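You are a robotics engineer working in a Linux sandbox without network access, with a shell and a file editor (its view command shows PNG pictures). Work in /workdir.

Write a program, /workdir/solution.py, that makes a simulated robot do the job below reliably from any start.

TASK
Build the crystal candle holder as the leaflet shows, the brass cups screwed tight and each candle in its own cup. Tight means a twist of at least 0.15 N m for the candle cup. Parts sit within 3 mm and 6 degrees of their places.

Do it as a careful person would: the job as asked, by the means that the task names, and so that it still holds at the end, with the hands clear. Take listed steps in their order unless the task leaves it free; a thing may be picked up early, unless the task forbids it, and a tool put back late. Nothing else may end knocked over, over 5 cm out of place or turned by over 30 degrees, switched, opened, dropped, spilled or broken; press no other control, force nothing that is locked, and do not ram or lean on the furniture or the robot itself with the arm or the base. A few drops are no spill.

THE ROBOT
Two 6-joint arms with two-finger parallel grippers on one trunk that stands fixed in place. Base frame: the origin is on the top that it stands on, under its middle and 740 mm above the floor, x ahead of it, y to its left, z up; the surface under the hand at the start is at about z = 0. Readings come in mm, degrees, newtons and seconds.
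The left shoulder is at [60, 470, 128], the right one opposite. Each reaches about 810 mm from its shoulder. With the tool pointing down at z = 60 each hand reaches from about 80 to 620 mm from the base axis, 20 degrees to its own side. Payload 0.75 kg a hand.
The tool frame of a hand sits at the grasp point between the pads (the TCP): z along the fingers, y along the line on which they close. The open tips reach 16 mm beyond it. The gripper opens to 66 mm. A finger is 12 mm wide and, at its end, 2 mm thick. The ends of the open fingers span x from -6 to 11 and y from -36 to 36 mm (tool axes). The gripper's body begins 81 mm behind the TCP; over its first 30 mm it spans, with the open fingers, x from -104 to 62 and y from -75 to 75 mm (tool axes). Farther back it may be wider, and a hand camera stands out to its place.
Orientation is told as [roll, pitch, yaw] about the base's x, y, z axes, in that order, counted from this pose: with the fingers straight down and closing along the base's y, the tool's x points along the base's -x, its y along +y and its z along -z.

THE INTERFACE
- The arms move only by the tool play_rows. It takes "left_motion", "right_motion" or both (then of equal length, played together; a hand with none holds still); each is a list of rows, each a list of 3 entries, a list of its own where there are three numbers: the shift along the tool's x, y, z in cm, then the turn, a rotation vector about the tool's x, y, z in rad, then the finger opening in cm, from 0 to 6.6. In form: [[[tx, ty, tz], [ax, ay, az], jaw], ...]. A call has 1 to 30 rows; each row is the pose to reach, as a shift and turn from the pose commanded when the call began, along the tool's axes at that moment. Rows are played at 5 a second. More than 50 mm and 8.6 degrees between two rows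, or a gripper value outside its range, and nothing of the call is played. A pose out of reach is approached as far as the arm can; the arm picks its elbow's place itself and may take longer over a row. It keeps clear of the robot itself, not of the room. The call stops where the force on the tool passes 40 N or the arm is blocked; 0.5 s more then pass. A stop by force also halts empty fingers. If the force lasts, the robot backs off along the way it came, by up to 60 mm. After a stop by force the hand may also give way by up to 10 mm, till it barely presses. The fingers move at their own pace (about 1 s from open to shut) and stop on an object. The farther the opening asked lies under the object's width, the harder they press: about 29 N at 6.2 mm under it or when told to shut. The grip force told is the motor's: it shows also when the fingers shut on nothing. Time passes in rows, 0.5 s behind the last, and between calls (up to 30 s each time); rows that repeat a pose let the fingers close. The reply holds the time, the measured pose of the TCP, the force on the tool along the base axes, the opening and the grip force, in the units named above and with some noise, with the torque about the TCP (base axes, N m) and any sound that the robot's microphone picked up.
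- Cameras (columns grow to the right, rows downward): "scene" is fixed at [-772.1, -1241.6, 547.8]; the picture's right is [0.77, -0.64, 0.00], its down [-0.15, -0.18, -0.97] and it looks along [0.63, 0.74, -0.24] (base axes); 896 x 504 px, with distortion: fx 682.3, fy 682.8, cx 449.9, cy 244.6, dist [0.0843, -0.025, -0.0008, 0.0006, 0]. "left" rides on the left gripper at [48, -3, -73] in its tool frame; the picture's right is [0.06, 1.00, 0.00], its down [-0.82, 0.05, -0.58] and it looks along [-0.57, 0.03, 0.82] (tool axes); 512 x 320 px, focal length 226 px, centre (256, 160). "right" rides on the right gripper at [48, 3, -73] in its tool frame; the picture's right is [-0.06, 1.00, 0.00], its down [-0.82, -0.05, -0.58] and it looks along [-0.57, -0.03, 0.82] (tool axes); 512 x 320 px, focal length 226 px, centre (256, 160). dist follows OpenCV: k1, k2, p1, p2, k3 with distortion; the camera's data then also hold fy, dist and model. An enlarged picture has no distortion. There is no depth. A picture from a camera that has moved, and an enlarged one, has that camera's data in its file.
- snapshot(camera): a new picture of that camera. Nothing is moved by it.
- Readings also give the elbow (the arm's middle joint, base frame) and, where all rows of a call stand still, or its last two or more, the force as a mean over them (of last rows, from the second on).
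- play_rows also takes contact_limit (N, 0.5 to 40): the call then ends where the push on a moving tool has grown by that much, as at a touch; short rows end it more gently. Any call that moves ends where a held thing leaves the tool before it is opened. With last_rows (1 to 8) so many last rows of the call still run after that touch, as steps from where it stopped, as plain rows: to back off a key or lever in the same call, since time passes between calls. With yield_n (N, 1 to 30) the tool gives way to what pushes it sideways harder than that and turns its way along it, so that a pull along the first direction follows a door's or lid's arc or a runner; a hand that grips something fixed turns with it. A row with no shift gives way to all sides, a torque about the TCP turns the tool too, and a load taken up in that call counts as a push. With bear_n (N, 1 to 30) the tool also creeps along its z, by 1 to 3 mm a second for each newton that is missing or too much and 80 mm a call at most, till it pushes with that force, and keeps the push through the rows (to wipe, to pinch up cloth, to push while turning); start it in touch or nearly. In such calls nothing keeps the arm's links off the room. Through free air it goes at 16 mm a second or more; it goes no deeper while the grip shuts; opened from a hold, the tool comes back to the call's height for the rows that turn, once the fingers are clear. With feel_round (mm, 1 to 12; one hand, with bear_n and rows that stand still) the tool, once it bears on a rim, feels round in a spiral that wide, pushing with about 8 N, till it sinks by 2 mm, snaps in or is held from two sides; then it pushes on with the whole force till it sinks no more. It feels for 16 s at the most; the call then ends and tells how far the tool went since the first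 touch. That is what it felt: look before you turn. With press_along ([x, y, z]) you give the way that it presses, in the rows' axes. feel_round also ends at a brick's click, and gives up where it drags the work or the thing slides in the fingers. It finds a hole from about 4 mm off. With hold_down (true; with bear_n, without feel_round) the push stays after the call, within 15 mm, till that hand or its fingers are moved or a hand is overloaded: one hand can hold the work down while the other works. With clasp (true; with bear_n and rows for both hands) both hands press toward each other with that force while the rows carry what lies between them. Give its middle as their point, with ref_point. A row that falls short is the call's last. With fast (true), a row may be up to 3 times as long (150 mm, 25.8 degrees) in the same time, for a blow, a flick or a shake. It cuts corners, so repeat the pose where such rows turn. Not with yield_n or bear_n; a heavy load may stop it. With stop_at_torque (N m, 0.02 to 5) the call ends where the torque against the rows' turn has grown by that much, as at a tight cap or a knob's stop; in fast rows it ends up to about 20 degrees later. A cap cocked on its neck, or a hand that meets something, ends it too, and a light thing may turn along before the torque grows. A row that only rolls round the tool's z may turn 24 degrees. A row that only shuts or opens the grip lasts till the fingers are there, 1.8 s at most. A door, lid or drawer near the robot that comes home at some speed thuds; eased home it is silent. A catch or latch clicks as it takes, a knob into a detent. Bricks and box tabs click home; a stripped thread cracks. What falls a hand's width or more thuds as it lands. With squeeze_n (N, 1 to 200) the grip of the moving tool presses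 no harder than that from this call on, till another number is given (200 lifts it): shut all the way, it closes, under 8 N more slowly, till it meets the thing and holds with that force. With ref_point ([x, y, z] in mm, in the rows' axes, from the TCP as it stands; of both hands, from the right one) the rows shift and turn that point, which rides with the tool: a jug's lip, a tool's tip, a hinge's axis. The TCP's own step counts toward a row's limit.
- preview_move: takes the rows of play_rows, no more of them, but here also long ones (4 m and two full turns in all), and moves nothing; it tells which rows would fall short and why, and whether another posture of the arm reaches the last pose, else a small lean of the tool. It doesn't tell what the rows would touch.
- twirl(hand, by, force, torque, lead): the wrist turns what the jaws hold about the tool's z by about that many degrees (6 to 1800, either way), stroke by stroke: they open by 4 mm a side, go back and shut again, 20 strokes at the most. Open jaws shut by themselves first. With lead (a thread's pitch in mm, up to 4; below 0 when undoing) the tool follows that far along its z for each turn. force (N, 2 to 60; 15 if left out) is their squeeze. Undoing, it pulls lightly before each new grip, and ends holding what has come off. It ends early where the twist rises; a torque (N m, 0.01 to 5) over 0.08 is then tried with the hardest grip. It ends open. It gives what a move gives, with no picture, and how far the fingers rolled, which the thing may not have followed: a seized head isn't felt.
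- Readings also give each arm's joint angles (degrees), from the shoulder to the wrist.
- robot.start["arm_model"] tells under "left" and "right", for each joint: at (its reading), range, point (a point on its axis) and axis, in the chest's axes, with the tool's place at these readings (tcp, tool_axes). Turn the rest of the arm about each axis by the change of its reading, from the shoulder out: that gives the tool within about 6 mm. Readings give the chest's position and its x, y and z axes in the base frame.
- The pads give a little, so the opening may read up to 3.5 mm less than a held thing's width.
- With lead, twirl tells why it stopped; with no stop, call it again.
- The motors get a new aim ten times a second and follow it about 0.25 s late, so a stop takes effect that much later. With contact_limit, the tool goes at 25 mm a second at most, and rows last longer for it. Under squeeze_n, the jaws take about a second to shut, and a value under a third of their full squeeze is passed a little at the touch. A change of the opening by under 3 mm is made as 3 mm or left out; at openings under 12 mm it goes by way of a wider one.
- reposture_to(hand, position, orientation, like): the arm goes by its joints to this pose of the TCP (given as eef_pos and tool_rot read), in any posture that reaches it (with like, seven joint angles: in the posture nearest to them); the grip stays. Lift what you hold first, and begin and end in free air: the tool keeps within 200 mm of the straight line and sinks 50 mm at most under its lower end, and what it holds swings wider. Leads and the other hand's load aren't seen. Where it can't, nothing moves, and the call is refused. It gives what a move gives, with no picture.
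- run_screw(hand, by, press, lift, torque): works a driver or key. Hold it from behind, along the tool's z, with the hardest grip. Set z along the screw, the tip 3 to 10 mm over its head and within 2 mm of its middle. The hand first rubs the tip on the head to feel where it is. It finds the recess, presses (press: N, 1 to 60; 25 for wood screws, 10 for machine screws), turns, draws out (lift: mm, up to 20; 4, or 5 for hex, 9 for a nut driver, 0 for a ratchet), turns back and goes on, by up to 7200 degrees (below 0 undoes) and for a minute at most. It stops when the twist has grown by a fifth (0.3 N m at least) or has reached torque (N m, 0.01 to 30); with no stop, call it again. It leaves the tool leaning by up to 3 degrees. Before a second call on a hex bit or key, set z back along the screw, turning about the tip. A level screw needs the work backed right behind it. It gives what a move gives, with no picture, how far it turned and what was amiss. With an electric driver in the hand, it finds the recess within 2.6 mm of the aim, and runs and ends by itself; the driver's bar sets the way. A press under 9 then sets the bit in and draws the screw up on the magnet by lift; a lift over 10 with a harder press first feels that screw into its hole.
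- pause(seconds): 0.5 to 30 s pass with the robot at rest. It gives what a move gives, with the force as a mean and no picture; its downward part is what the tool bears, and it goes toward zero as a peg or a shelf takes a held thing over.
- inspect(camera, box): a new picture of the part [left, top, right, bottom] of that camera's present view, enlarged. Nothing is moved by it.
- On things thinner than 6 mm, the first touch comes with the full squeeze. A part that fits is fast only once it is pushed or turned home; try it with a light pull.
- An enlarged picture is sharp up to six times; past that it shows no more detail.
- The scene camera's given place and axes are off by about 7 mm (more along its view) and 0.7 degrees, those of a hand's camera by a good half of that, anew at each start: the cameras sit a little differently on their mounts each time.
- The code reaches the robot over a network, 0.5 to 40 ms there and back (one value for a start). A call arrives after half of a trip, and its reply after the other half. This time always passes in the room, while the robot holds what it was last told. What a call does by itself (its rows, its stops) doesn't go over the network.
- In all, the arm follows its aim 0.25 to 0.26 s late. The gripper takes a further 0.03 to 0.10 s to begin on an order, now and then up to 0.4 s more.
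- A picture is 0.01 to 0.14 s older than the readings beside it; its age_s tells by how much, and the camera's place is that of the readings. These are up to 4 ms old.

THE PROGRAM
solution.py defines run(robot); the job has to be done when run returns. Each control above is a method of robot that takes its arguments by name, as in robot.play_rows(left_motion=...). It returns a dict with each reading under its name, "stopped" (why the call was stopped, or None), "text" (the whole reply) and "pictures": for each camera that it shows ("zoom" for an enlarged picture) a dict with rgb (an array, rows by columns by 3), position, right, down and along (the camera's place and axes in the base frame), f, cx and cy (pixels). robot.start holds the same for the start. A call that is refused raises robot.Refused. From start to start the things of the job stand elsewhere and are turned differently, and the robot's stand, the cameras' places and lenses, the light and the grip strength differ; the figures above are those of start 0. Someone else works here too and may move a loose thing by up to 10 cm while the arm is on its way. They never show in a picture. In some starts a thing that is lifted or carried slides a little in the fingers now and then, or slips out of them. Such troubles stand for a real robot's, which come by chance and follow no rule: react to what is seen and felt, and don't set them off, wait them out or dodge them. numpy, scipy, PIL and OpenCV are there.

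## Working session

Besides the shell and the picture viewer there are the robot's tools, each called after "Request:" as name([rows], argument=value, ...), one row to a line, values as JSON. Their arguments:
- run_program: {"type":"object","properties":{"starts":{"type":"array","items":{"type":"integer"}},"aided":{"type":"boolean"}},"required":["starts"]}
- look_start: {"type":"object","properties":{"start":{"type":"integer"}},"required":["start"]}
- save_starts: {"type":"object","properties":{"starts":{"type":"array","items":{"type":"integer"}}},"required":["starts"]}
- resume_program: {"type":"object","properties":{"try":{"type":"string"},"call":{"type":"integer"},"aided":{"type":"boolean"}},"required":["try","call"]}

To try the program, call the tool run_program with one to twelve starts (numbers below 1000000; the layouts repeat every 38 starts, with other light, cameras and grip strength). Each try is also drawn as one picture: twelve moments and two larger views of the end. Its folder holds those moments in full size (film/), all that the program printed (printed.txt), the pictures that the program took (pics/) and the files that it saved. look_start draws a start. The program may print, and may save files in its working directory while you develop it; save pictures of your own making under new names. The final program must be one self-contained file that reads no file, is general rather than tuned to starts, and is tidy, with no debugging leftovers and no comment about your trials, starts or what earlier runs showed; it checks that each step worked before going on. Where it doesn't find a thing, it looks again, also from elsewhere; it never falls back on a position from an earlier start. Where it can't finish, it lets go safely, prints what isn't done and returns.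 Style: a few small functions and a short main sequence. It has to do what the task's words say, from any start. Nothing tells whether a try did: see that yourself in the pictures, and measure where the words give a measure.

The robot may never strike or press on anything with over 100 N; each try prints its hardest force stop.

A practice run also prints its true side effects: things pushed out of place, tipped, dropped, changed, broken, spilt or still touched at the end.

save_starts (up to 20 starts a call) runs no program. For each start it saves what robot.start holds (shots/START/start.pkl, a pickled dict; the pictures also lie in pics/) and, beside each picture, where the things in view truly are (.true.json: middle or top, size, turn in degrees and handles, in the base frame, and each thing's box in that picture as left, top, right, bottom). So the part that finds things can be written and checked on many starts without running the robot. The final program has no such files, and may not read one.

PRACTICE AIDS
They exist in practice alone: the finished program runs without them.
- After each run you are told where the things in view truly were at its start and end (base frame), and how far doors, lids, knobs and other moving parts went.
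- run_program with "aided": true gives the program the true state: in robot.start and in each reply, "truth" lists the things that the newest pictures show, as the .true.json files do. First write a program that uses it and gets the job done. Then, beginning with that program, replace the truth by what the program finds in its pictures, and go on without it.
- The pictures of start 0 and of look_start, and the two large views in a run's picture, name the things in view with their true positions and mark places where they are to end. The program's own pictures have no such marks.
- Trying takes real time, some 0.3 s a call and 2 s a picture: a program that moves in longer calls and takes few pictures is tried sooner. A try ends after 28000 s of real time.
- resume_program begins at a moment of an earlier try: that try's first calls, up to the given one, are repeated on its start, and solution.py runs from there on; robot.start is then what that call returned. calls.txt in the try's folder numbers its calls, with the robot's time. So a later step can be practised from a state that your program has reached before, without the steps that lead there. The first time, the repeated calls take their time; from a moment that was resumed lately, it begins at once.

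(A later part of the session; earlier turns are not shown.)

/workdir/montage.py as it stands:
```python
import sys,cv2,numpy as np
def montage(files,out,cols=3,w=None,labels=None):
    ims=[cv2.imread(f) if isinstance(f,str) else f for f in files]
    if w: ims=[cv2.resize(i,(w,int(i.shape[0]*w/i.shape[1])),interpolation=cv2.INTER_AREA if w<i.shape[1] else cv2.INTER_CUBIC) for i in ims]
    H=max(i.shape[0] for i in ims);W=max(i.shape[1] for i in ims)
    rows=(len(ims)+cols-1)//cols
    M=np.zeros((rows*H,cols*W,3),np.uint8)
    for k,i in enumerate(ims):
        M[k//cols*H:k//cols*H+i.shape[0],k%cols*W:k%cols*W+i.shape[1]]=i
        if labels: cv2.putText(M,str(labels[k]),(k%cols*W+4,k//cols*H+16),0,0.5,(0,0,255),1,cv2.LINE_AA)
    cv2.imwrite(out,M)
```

View /workdir/v/m.png

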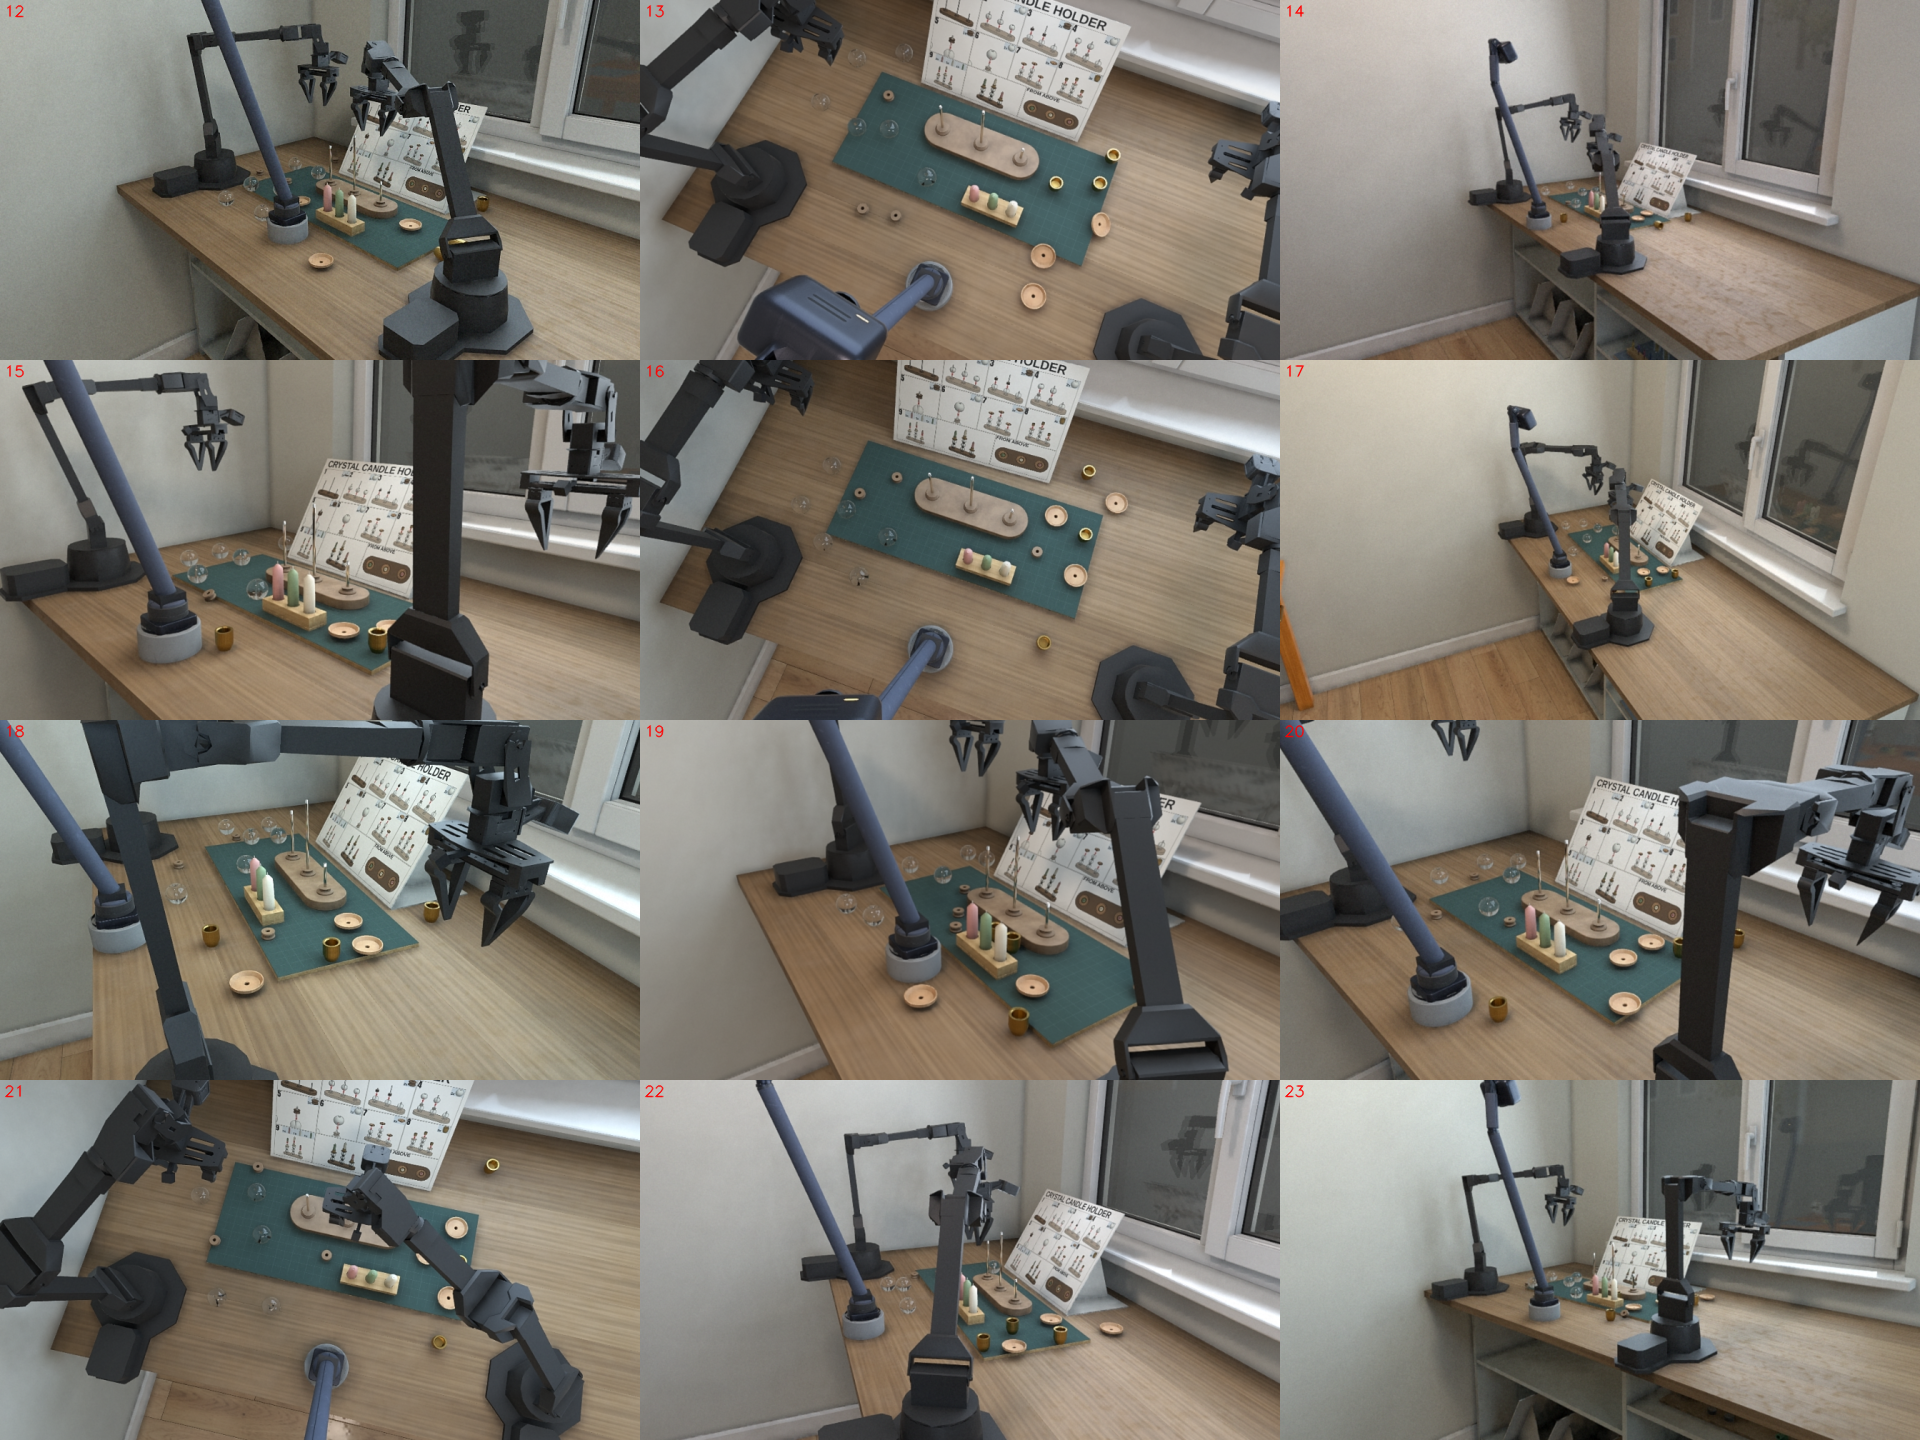

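View /workdir/v/m2.png

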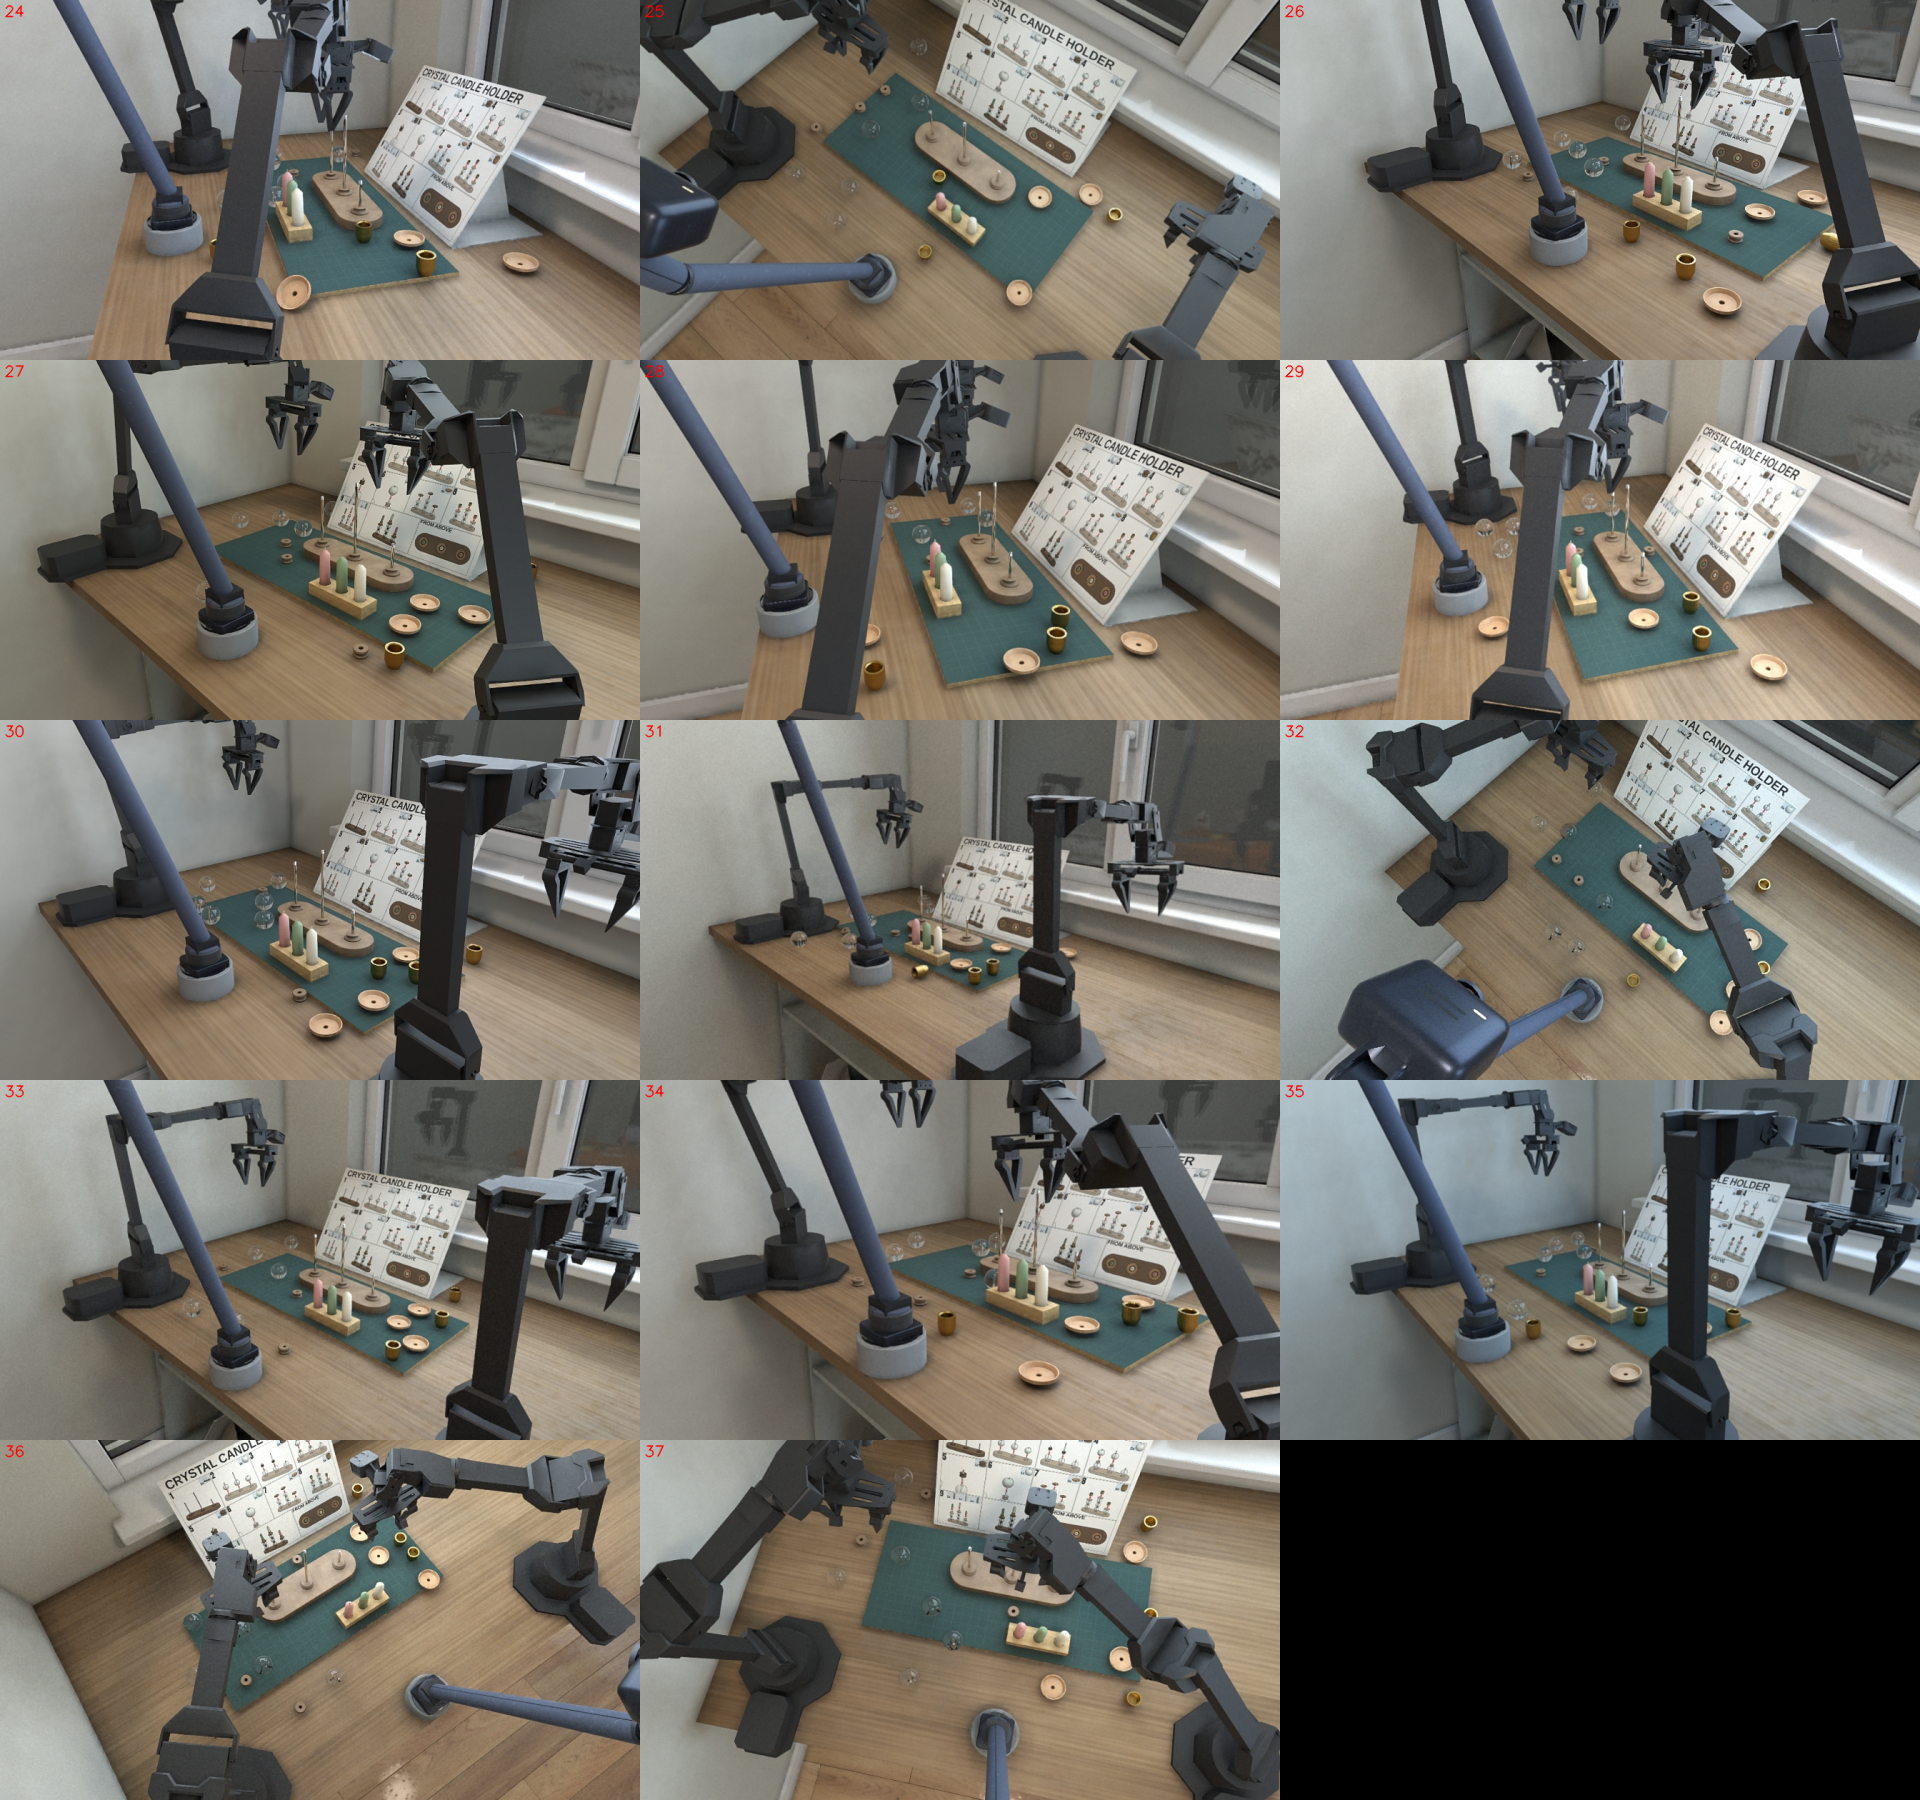

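```bash
cd /workdir; grep -v -E "^left_(wrist|finger|elbow|grip)|^right_(wrist|finger|elbow)|^chest" runs/005_start5/printed.txt | sed -e "s/\['stopped', 'text'.*//" | head -150; ls runs/005_start5/pics
```

```text
== preview_move 0.11 0.0 [] 
every row is in reach
== preview_move 0.17 0.0 [] 
left hand would fall short: row 1 (row 1: joint 5 at its end (1 is at the shoulder); short by 625.0 mm and 0.0 degrees; no clear posture reaches the last pose from here)
== play_rows 0.76 0.0 [] 
time_s: 1.4
left_eef_pos: [359.0, 316.4, 304.2]
left_tool_rot: [0.2, 1.0, -0.2]
left_contact_force: [-3.2, 0.9, -4.2]
left_joint angles: [27.1, -2.0, 0.0, 77.7, 0.3, 105.3, 26.9]
right_eef_pos: [395.0, -470.4, 202.5]
right_tool_rot: [0.1, 1.1, 0.1]
right_contact_force: [0.4, 0.0, -0.9]
right_grip_width: 66.1
right_joint angles: [-0.2, -3.7, 0.0, 99.2, 0.1, 85.6, -0.3]
left joints allow a turn about the tool's z of: [200.0, -140.0]
== play_rows 0.35 0.0 [] 
time_s: 2.1
left_eef_pos: [359.2, 316.5, 314.3]
left_tool_rot: [0.3, 1.0, -0.2]
left_contact_force: [-3.4, 1.5, -2.7]
left_joint angles: [27.0, -1.5, 0.0, 75.1, 0.3, 107.4, 26.9]
right_eef_pos: [393.9, -470.5, 209.0]
right_tool_rot: [0.1, 1.6, 0.1]
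right_contact_force: [-2.4, -0.5, -1.4]
right_grip_width: 66.1
right_joint angles: [-0.2, -3.7, 0.0, 98.0, 0.1, 87.3, -0.3]
left joints allow a turn about the tool's z of: [200.0, -140.0]
right joints allow a turn about the tool's z of: [170.0, -170.0]
== pause 0.34 0.0 [] 
time_s: 3.1
left_eef_pos: [359.2, 316.5, 314.6]
left_tool_rot: [0.3, 1.0, -0.2]
left_contact_force: [-3.6, 2.0, -2.4]
left_mean force: [-3.62, 1.58, -2.94]
left_joint angles: [27.0, -1.4, 0.0, 75.0, 0.3, 107.5, 26.9]
right_eef_pos: [394.0, -470.5, 209.4]
right_tool_rot: [0.1, 1.6, 0.1]
right_contact_force: [-2.6, -0.2, -1.8]
right_mean force: [-1.45, 0.1, -1.51]
right_grip_width: 66.1
right_joint angles: [-0.2, -3.7, 0.0, 97.9, 0.1, 87.4, -0.3]
== reposture_to 0.58 0.0 [] 
time_s: 4.6
left_eef_pos: [359.3, 316.4, 314.7]
left_tool_rot: [0.3, 1.0, -0.2]
left_contact_force: [-3.6, 1.7, -3.0]
left_joint angles: [27.0, -1.4, 0.0, 75.0, 0.2, 107.5, 26.9]
right_eef_pos: [299.4, -251.0, 293.0]
right_tool_rot: [-0.6, 0.9, 0.3]
right_contact_force: [-1.6, -1.8, -3.0]
right_grip_width: 66.1
right_joint angles: [42.3, -4.7, 0.0, 83.0, 0.2, 102.8, 42.0]
== snapshot 0.32 0.01 ['right'] 
taken
== snapshot 0.7 0.02 ['scene'] 
taken
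== inspect 0.22 0.01 ['zoom'] 
1.00 times; it has an f, cx and cy of its own
== inspect 0.22 0.01 ['zoom'] 
2.00 times; it has an f, cx and cy of its own
== inspect 0.23 0.01 ['zoom'] 
5.33 times; it has an f, cx and cy of its own
== inspect 0.2 0.01 ['zoom'] 
1.00 times; it has an f, cx and cy of its own
== reposture_to 0.66 0.0 [] 
time_s: 6.4
left_eef_pos: [359.2, 316.3, 314.8]
left_tool_rot: [0.3, 1.0, -0.2]
left_contact_force: [-3.7, 1.6, -3.4]
left_joint angles: [27.0, -1.4, 0.0, 74.9, 0.2, 107.5, 26.9]
right_eef_pos: [301.1, -249.0, 293.0]
right_tool_rot: [10.6, -28.6, 59.4]
right_contact_force: [2.2, 1.6, 2.2]
right_grip_width: 66.1
right_joint angles: [28.4, -19.2, 0.0, 102.6, 24.1, 78.1, -35.0]
== play_rows 0.42 0.0 [] 
time_s: 7.5
left_eef_pos: [359.3, 316.3, 314.9]
left_tool_rot: [0.3, 1.0, -0.2]
left_contact_force: [-2.4, 1.5, -2.3]
left_mean force: [-2.88, 1.21, -2.65]
left_joint angles: [27.0, -1.4, 0.0, 74.9, 0.2, 107.5, 26.9]
right_eef_pos: [300.8, -248.5, 293.3]
right_tool_rot: [10.6, -28.9, 59.9]
right_contact_force: [1.7, 2.5, 1.3]
right_mean force: [2.21, 1.74, 1.47]
right_grip_width: 29.9
right_joint angles: [28.3, -19.2, 0.0, 102.6, 24.5, 78.0, -35.6]
right joints allow a turn about the tool's z of: [210.0, -140.0]
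== play_rows 0.4 0.0 [] 
time_s: 8.6
left_eef_pos: [359.3, 316.3, 315.0]
left_tool_rot: [0.3, 1.0, -0.2]
left_contact_force: [-2.7, 0.6, -1.9]
left_mean force: [-2.55, 1.06, -2.28]
left_joint angles: [27.0, -1.4, 0.0, 74.8, 0.2, 107.5, 26.9]
right_eef_pos: [300.7, -248.9, 293.4]
right_tool_rot: [10.8, -28.9, 59.7]
right_contact_force: [0.7, 1.1, 0.3]
right_mean force: [1.14, 1.38, 1.1]
right_grip_width: 0.0
right_joint angles: [28.1, -19.2, 0.0, 102.6, 24.6, 78.2, -35.6]
right joints allow a turn about the tool's z of: [210.0, -140.0]
== play_rows 0.45 0.0 [] 
time_s: 10.1
left_eef_pos: [359.4, 316.2, 315.1]
left_tool_rot: [0.2, 0.9, -0.2]
left_contact_force: [-1.8, 1.6, -1.5]
left_mean force: [-2.27, 1.13, -1.97]
left_joint angles: [27.0, -1.4, 0.0, 74.8, 0.2, 107.5, 26.9]
right_eef_pos: [300.3, -249.3, 293.5]
right_tool_rot: [10.8, -28.8, 59.8]
right_contact_force: [0.6, 0.9, 0.9]
right_mean force: [1.48, 1.21, 0.65]
right_grip_width: 65.5
right_joint angles: [28.1, -19.3, 0.0, 102.7, 24.6, 78.3, -35.6]
right joints allow a turn about the tool's z of: [210.0, -140.0]
000_left.json
000_left.png
000_right.json
000_right.png
000_scene.json
000_scene.png
007_right.json
007_right.png
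008_scene.json
008_scene.png
009_zoom.json
009_zoom.png
010_zoom.json
010_zoom.png
011_zoom.json
011_zoom.png
012_zoom.json
012_zoom.png
```

```bash
cd /workdir; python3 -c "
from montage import *
import glob
montage(['runs/005_start5/pics/'+f for f in ('007_right.png','009_zoom.png','010_zoom.png','011_zoom.png')],'v/m.png',2)
"; tail -n 1 runs/005_start5/pics/0{07,09,10,11,12}*.json; file runs/005_start5/pics/*.png 2>/dev/null| head -20
```

```text
==> runs/005_start5/pics/007_right.json <==
{"position": [253.0, -247.4, 365.9], "right": [0.0541, 0.9985, -0.0103], "down": [0.8264, -0.039, 0.5618], "along": [0.5605, -0.0389, -0.8273], "f": 225.7, "cx": 256.0, "cy": 160.0, "age_s": 0.041}
==> runs/005_start5/pics/009_zoom.json <==
{"position": [253.0, -247.4, 365.9], "right": [0.0544, 0.9985, -0.0104], "down": [0.8265, -0.0391, 0.5617], "along": [0.5604, -0.0391, -0.8273], "f": 225.7, "cx": 256.0, "cy": 160.0, "age_s": 0.037}
==> runs/005_start5/pics/010_zoom.json <==
{"position": [253.0, -247.4, 365.9], "right": [0.0544, 0.9984, -0.0104], "down": [0.8265, -0.0392, 0.5617], "along": [0.5604, -0.0392, -0.8273], "f": 451.4, "cx": 256.0, "cy": 320.0, "age_s": 0.014}
==> runs/005_start5/pics/011_zoom.json <==
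{"position": [253.0, -247.4, 366.0], "right": [0.0545, 0.9984, -0.0105], "down": [0.8265, -0.0392, 0.5617], "along": [0.5603, -0.0393, -0.8273], "f": 1203.7, "cx": 394.7, "cy": 533.3, "age_s": 0.024}
==> runs/005_start5/pics/012_zoom.json <==
{"position": [253.0, -247.4, 366.0], "right": [0.0545, 0.9984, -0.0105], "down": [0.8265, -0.0392, 0.5617], "along": [0.5603, -0.0393, -0.8273], "f": 225.7, "cx": 256.0, "cy": 160.0, "age_s": 0.024}
```

View /workdir/v/m.png

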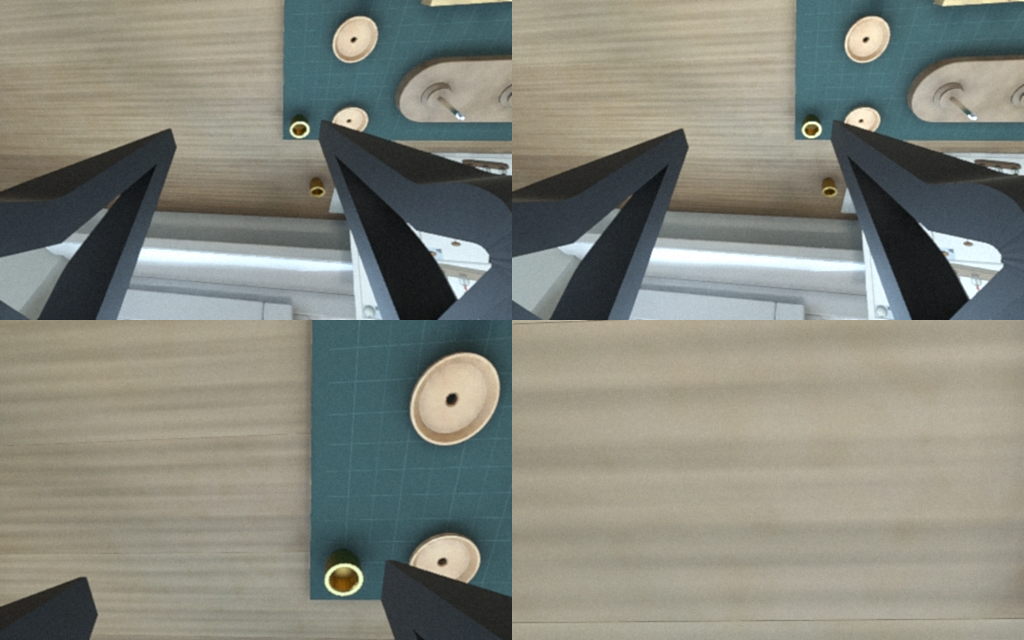

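```bash
cd /workdir; df -h . | tail -1; cat > kin.py <<'E'
import numpy as np, cv2
from scipy.spatial.transform import Rotation as Rot
DOWN=np.diag([-1.,1.,-1.])
def rpy(r): return Rot.from_euler('xyz',r,degrees=True).as_matrix()@DOWN
def to_rpy(R): return Rot.from_matrix(R@DOWN).as_euler('xyz',degrees=True)
def expm(v): return Rot.from_rotvec(v).as_matrix()
def logm(R): return Rot.from_matrix(R).as_rotvec()
def Rx(a): c,s=np.cos(a),np.sin(a); return np.array([[1,0,0],[0,c,-s],[0,s,c]])
def Ry(a): c,s=np.cos(a),np.sin(a); return np.array([[c,0,s],[0,1,0],[-s,0,c]])
def Rz(a): c,s=np.cos(a),np.sin(a); return np.array([[c,-s,0],[s,c,0],[0,0,1]])
L1,L2,L3,BEND=305.85,300.0,199.85,np.radians(11.227)
SH={'left':np.array([60,470,128.]),'right':np.array([60,-470,128.])}
SG={'left':np.array([-1,1,1,-1,1,-1.]),'right':np.array([1,1,1,1,1,1.])}
def canon(side,j): return np.radians(np.delete(np.array(j,float),2))*SG[side]
def fk(side,q,full=False):
    A=Rz(q[0]); U=A@Ry(q[1]+BEND); e=SH[side]+U[:,2]*L1
    F=A@Ry(q[1]+q[2]); w=e+F[:,2]*L2
    G=F@Rz(q[3])@Ry(q[4]); R=G@Rz(q[5])
    p=w+R[:,2]*L3
    if full: return p,R,[SH[side],SH[side],e,w,w,w],[A[:,2],A[:,1],A[:,1],F[:,2],G[:,1],G[:,2]]
    return p,R
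def ik(side,p,R):
    w=p-R[:,2]*L3-SH[side]; r=np.hypot(w[0],w[1]); d=np.linalg.norm(w)
    if d>L1+L2-0.01 or d<20: return None
    q0=np.arctan2(w[1],w[0]); a=np.arctan2(r,w[2])
    u=a-np.arccos((L1**2+d*d-L2**2)/(2*L1*d)); f=a+np.arccos((L2**2+d*d-L1**2)/(2*L2*d))
    M=(Rz(q0)@Ry(f)).T@R
    q4=np.arccos(np.clip(M[2,2],-1,1)); q3=np.arctan2(M[1,2],M[0,2]); q5=np.arctan2(M[2,1],-M[2,0])
    return np.array([q0,u-BEND,f-u+BEND,q3,q4,q5])
LO=np.radians([-175,-104,2,-175,-105,-175]); HI=np.radians([175,70,178,175,126,175])
E
python3 - <<'E'
from kin import *
import pickle
np.set_printoptions(precision=2,suppress=True,linewidth=200)
for i in (0,2,3):
  s=pickle.load(open(f'shots/{i}/start.pkl','rb'))
  for side in ('left','right'):
    m=s['arm_model'][side]
    q=canon(side,m['at']); p,R=fk(side,q)
    print(side,p-s[side+'_eef_pos'],p-np.array(m['tcp'])-[0,0,128],np.degrees(logm(R.T@np.array(m['tool_axes']).T)), np.degrees(ik(side,p,R)-q))
    c=s['pictures'][side]; Rc=np.c_[c['right'],c['down'],c['along']]
    print('  cam',R.T@(c['position']-p),(R.T@Rc).T.round(4).tolist())
E
```

```text
/dev/vda        252G  1.5G   80G   2% /
left [-0.09 -0.26 -0.19] [-0.09 -0.06 -0.09] [ 0.   -0.05 -0.04] [ 0. -0.  0. -0. -0. -0.]
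  cam [ 47.57  -2.   -73.07] [[0.062, 0.9981, -0.0013], [-0.8163, 0.05, -0.5753], [-0.5742, 0.0367, 0.8179]]Traceback (most recent call last):
  File "<stdin>", line 9, in <module>
TypeError: unsupported operand type(s) for -: 'NoneType' and 'float'
```

```bash
cd /workdir; sed -i 's/    if d>L1+L2-0.01 or d<20: return None/    if d>L1+L2+1 or d<20: return None\n    d=min(d,L1+L2-1e-6)/' kin.py
python3 - <<'E'
from kin import *
import pickle
np.set_printoptions(precision=2,suppress=True,linewidth=200)
for i in (0,2,3,4):
  s=pickle.load(open(f'shots/{i}/start.pkl','rb'))
  for side in ('left','right'):
    m=s['arm_model'][side]
    q=canon(side,m['at']); p,R=fk(side,q)
    print(side,p-s[side+'_eef_pos'],p-np.array(m['tcp'])-[0,0,128],np.degrees(logm(R.T@np.array(m['tool_axes']).T)), np.degrees(ik(side,p,R)-q))
    c=s['pictures'][side]; Rc=np.c_[c['right'],c['down'],c['along']]
    print('  cam',R.T@(c['position']-p),(R.T@Rc).T.round(4).tolist())
E
cat > body.py <<'E'
import pickle
class Arm:
    def __init__(s,robot,side):
        s.robot,s.side=robot,side; s.r=robot.start
    def pose(s): return np.array(s.r[s.side+'_eef_pos']),rpy(s.r[s.side+'_tool_rot'])
    def repost(s,p,R):
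        s.r=s.robot.reposture_to(hand=s.side,position=[float(x) for x in p],orientation=[float(x) for x in to_rpy(R)])
        s.cmd=(np.array(p,float),R)
    def joints_to(s,q1,jaw=66):
        q0=ik(s.side,*s.cmd)
        n=2
        while True:
            P=[fk(s.side,q0+(q1-q0)*k/n) for k in range(n+1)]
            if all(np.linalg.norm(a[0]-b[0])<35 and np.linalg.norm(logm(a[1].T@b[1]))<0.14 for a,b in zip(P,P[1:])): break
            n+=1
        s.play(P[1:],jaw)
    def play(s,P,jaw=66,**k):
        for i in range(0,len(P),30):
            p0,R0=s.cmd
            rows=[[(R0.T@(p-p0)/10).tolist(),logm(R0.T@R).tolist(),jaw/10] for p,R in P[i:i+30]]
            s.r=s.robot.play_rows(**{s.side+'_motion':rows},**k)
            s.cmd=P[i:i+30][-1]
            if s.r['stopped']: print('STOP',s.r['stopped']); return
    def line(s,p1,R1,jaw=66,step=35,**k):
        p0,R0=s.cmd; v=logm(R0.T@R1)
        n=max(1,int(np.ceil(max(np.linalg.norm(p1-p0)/step,np.linalg.norm(v)/0.14))))
        s.play([(p0+(p1-p0)*i/n,R0@expm(v*i/n)) for i in range(1,n+1)],jaw,**k)
def strip(r): return {k:v for k,v in r.items() if k not in('pictures','text')}
def run(robot):
    rng=np.random.default_rng(1)
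    A={s:Arm(robot,s) for s in('left','right')}
    log=[]
    for s,a in A.items():
        p,R=a.pose(); sg=1 if s=='left' else -1
        a.repost(np.array([300,sg*400,300]),rpy([0,0,0]))
    for s,a in A.items():
        sg=1 if s=='left' else -1
        n=0
        while n<36:
            p=np.array([rng.uniform(100,380),sg*rng.uniform(20,400),rng.uniform(150,330)])
            if abs(p[1])<300 and p[2]<260: continue
            az=np.arctan2(*(p-SH[s])[1::-1])
            tilt=rng.uniform(-25,45); 
            if p[2]<260: tilt=min(tilt,25)
            R=Rz(az)@Ry(-np.radians(tilt))@Rx(np.radians(rng.uniform(-20,20)))@DOWN@Rz(rng.uniform(-2.6,2.6))
            q=ik(s,p,R)
            if q is None or (q<LO+0.1).any() or (q>HI-0.1).any() or q[2]<0.45: continue
            if np.hypot(p[0],p[1])<230: continue
            c=p+R@[48,0,-73]; d=R@np.array([-0.3,0,0.95]); hit=c-d*c[2]/d[2]
            if not(150<hit[0]<500 and -250<hit[1]<300): continue
            a.line(np.r_[a.cmd[0][:2],max(280,a.cmd[0][2])],a.cmd[1]) if a.cmd[0][2]<260 else None
            if p[2]<260:
                qq=ik(s,np.r_[p[:2],280],R)
                if qq is not None: a.joints_to(qq)
            a.joints_to(q)
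            r0=strip(a.r)
            r=robot.pause(seconds=0.5)
            tiles=[]
            for bx in (0,256):
                for by in (0,160):
                    z=robot.inspect(camera=s,box=[bx,by,bx+256,by+160])
                    t=dict(z['pictures']['zoom']); t['truth']=z.get('truth'); tiles.append(t)
            log.append(dict(side=s,cmd=a.cmd,r0=r0,r=strip(r),tiles=tiles))
            n+=1
        a.line(np.r_[a.cmd[0][:2],max(280,a.cmd[0][2])],a.cmd[1])
        a.joints_to(ik(s,np.array([350,sg*470,300.]),rpy([0,0,0])))
    pickle.dump(log,open('log.pkl','wb'))
E
cat kin.py body.py > solution.py
```

```text
left [-0.09 -0.26 -0.19] [-0.09 -0.06 -0.09] [ 0.   -0.05 -0.04] [ 0. -0.  0. -0. -0. -0.]
  cam [ 47.57  -2.   -73.07] [[0.062, 0.9981, -0.0013], [-0.8163, 0.05, -0.5753], [-0.5742, 0.0367, 0.8179]]
right [-0.16 -0.32 -0.23] [-0.06 -0.02 -0.13] [-0.   -0.04  0.04] [ 0.  0. -0. -0. -0.  0.]
  cam [ 47.59   2.84 -72.48] [[-0.0589, 0.9983, -0.0018], [-0.8165, -0.0492, -0.5753], [-0.5744, -0.0324, 0.8179]]
left [-0.09 -0.02 -0.18] [-0.09 -0.02 -0.18] [-0.01 -0.04 -0.04] [-0.  0. -0. -0.  0. -0.]
  cam [ 48.43  -3.04 -72.93] [[0.0595, 0.9982, 0.001], [-0.8163, 0.0493, -0.5757], [-0.5748, 0.0334, 0.8176]]
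right [ 0.1  -0.1  -0.18] [-0.1   0.   -0.18] [-0.   -0.05  0.04] [-0.  0. -0. -0.  0. -0.]
  cam [ 47.48   2.9  -72.52] [[-0.0616, 0.998, 0.0009], [-0.8159, -0.0498, -0.576], [-0.5749, -0.0363, 0.8174]]
left [-0.08  0.02 -0.22] [-0.08  0.02 -0.12] [-0.   -0.04 -0.04] [ 0. -0.  0. -0. -0.  0.]
  cam [ 46.5   -2.54 -72.95] [[0.0604, 0.9982, -0.0005], [-0.8171, 0.0491, -0.5744], [-0.5733, 0.0351, 0.8186]]
right [ 0.05 -0.26  0.  ] [-0.05 -0.06 -0.1 ] [-0.   -0.04  0.04] [ 0.  0. -0. -0.  0.  0.]
  cam [ 47.69   2.8  -72.08] [[-0.0609, 0.9982, -0.0004], [-0.817, -0.0501, -0.5744], [-0.5733, -0.0345, 0.8187]]
left [-0.08 -0.1  -0.26] [-0.08  0.   -0.16] [ 0.   -0.05 -0.05] [ 0.  0. -0.  0. -0.  0.]
  cam [ 48.31  -2.01 -72.96] [[0.0609, 0.9982, 0.0006], [-0.816, 0.0501, -0.576], [-0.575, 0.0346, 0.8175]]
right [-0.05  0.07 -0.18] [-0.05 -0.03 -0.18] [ 0.   -0.05  0.05] [ 0. -0.  0.  0. -0.  0.]
  cam [ 47.56   2.76 -72.32] [[-0.0602, 0.9982, 0.0006], [-0.8161, -0.0488, -0.576], [-0.5747, -0.0352, 0.8175]]
```

Request:
run_program(starts=[5,16], aided=true)

```text
start 5: the program ran to its end; ended at 366 s after 464 calls; force stops 0; side effects: none; picture: runs/006_start5/film.png
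truly, at the start (base frame, mm): crystal ball middle [463.0, 264.0, 28.0], turned 111.0 degrees; spool spacer middle [124.0, 17.0, 7.0], turned -34.0 degrees; crystal ball middle [108.0, 122.0, 19.0], turned -103.0 degrees; drip dish middle [79.0, -81.0, 7.0], turned -133.0 degrees; green candle middle [270.0, -7.0, 59.0], turned -90.0 degrees; crystal ball middle [90.0, 314.0, 19.0], turned -172.0 degrees; spool spacer middle [287.0, 120.0, 16.0], turned 78.0 degrees; crystal ball middle [262.0, 461.0, 19.0], turned -160.0 degrees; spool spacer middle [395.0, 280.0, 16.0], turned 145.0 degrees; crystal ball middle [379.0, 344.0, 28.0], turned -36.0 degrees; drip dish middle [327.0, -147.0, 16.0], turned -173.0 degrees; cream candle middle [270.0, -52.0, 59.0], turned -90.0 degrees; crystal ball middle [408.0, 463.0, 19.0], turned 26.0 degrees; drip dish middle [450.0, -130.0, 16.0], turned -90.0 degrees; pink candle middle [270.0, 38.0, 59.0], turned -90.0 degrees; candle cup middle [608.0, -167.0, 17.0], turned -43.0 degrees
truly, at the end (base frame, mm): crystal ball middle [463.0, 264.0, 28.0], turned 111.0 degrees; spool spacer middle [124.0, 17.0, 7.0], turned -34.0 degrees; crystal ball middle [108.0, 122.0, 19.0], turned -103.0 degrees; drip dish middle [79.0, -81.0, 7.0], turned -133.0 degrees; green candle middle [270.0, -7.0, 59.0], turned -90.0 degrees; crystal ball middle [90.0, 314.0, 19.0], turned -172.0 degrees; spool spacer middle [287.0, 120.0, 16.0], turned 78.0 degrees; crystal ball middle [262.0, 461.0, 19.0], turned -160.0 degrees; spool spacer middle [395.0, 280.0, 16.0], turned 145.0 degrees; crystal ball middle [379.0, 344.0, 28.0], turned -36.0 degrees; drip dish middle [327.0, -147.0, 16.0], turned -173.0 degrees; cream candle middle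 [270.0, -52.0, 59.0], turned -90.0 degrees; crystal ball middle [408.0, 463.0, 19.0], turned 26.0 degrees; drip dish middle [450.0, -130.0, 16.0], turned -90.0 degrees; pink candle middle [270.0, 38.0, 59.0], turned -90.0 degrees; candle cup middle [608.0, -167.0, 17.0], turned -43.0 degrees
STOP stopped in row 12 (left hand): the arm was blocked; the commanded pose is now the measured one
STOP stopped in row 3 (left hand): the arm was blocked (upper arm on something outside); the commanded pose is now the measured one

start 16: the program ran to its end; ended at 376 s after 464 calls; force stops 0; side effects: none; picture: runs/006_start16/film.png
truly, at the start (base frame, mm): crystal ball middle [220.0, 423.0, 19.0], turned -33.0 degrees; spool spacer middle [368.0, 228.0, 16.0], turned 162.0 degrees; crystal ball middle [211.0, 189.0, 28.0], turned -57.0 degrees; drip dish middle [271.0, -263.0, 16.0], turned -35.0 degrees; green candle middle [220.0, -57.0, 59.0], turned -90.0 degrees; crystal ball middle [151.0, 333.0, 19.0], turned -58.0 degrees; spool spacer middle [297.0, -162.0, 16.0], turned 57.0 degrees; crystal ball middle [101.0, 218.0, 19.0], turned 75.0 degrees; spool spacer middle [297.0, 299.0, 16.0], turned 165.0 degrees; crystal ball middle [343.0, 394.0, 19.0], turned 113.0 degrees; drip dish middle [486.0, -312.0, 7.0], turned -60.0 degrees; cream candle middle [220.0, -102.0, 59.0], turned -90.0 degrees; crystal ball middle [244.0, 310.0, 28.0], turned -88.0 degrees; drip dish middle [400.0, -180.0, 16.0], turned -90.0 degrees; pink candle middle [220.0, -12.0, 59.0], turned -90.0 degrees; candle cup middle [370.0, -257.0, 26.0], turned 89.0 degrees
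truly, at the end (base frame, mm): crystal ball middle [220.0, 423.0, 19.0], turned -33.0 degrees; spool spacer middle [368.0, 228.0, 16.0], turned 162.0 degrees; crystal ball middle [211.0, 189.0, 28.0], turned -57.0 degrees; drip dish middle [271.0, -263.0, 16.0], turned -35.0 degrees; green candle middle [220.0, -57.0, 59.0], turned -90.0 degrees; crystal ball middle [151.0, 333.0, 19.0], turned -58.0 degrees; spool spacer middle [297.0, -162.0, 16.0], turned 57.0 degrees; crystal ball middle [101.0, 218.0, 19.0], turned 75.0 degrees; spool spacer middle [297.0, 299.0, 16.0], turned 165.0 degrees; crystal ball middle [343.0, 394.0, 19.0], turned 113.0 degrees; drip dish middle [486.0, -312.0, 7.0], turned -60.0 degrees; cream candle middle [220.0, -102.0, 59.0], turned -90.0 degrees; crystal ball middle [244.0, 310.0, 28.0], turned -88.0 degrees; drip dish middle [400.0, -180.0, 16.0], turned -90.0 degrees; pink candle middle [220.0, -12.0, 59.0], turned -90.0 degrees; candle cup middle [370.0, -257.0, 26.0], turned 89.0 degrees
STOP stopped in row 10 (left hand): the arm was blocked (upper arm on something outside); the commanded pose is now the measured one
STOP stopped in row 3 (left hand): the arm was blocked (upper arm on something outside); the commanded pose is now the measured one
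```

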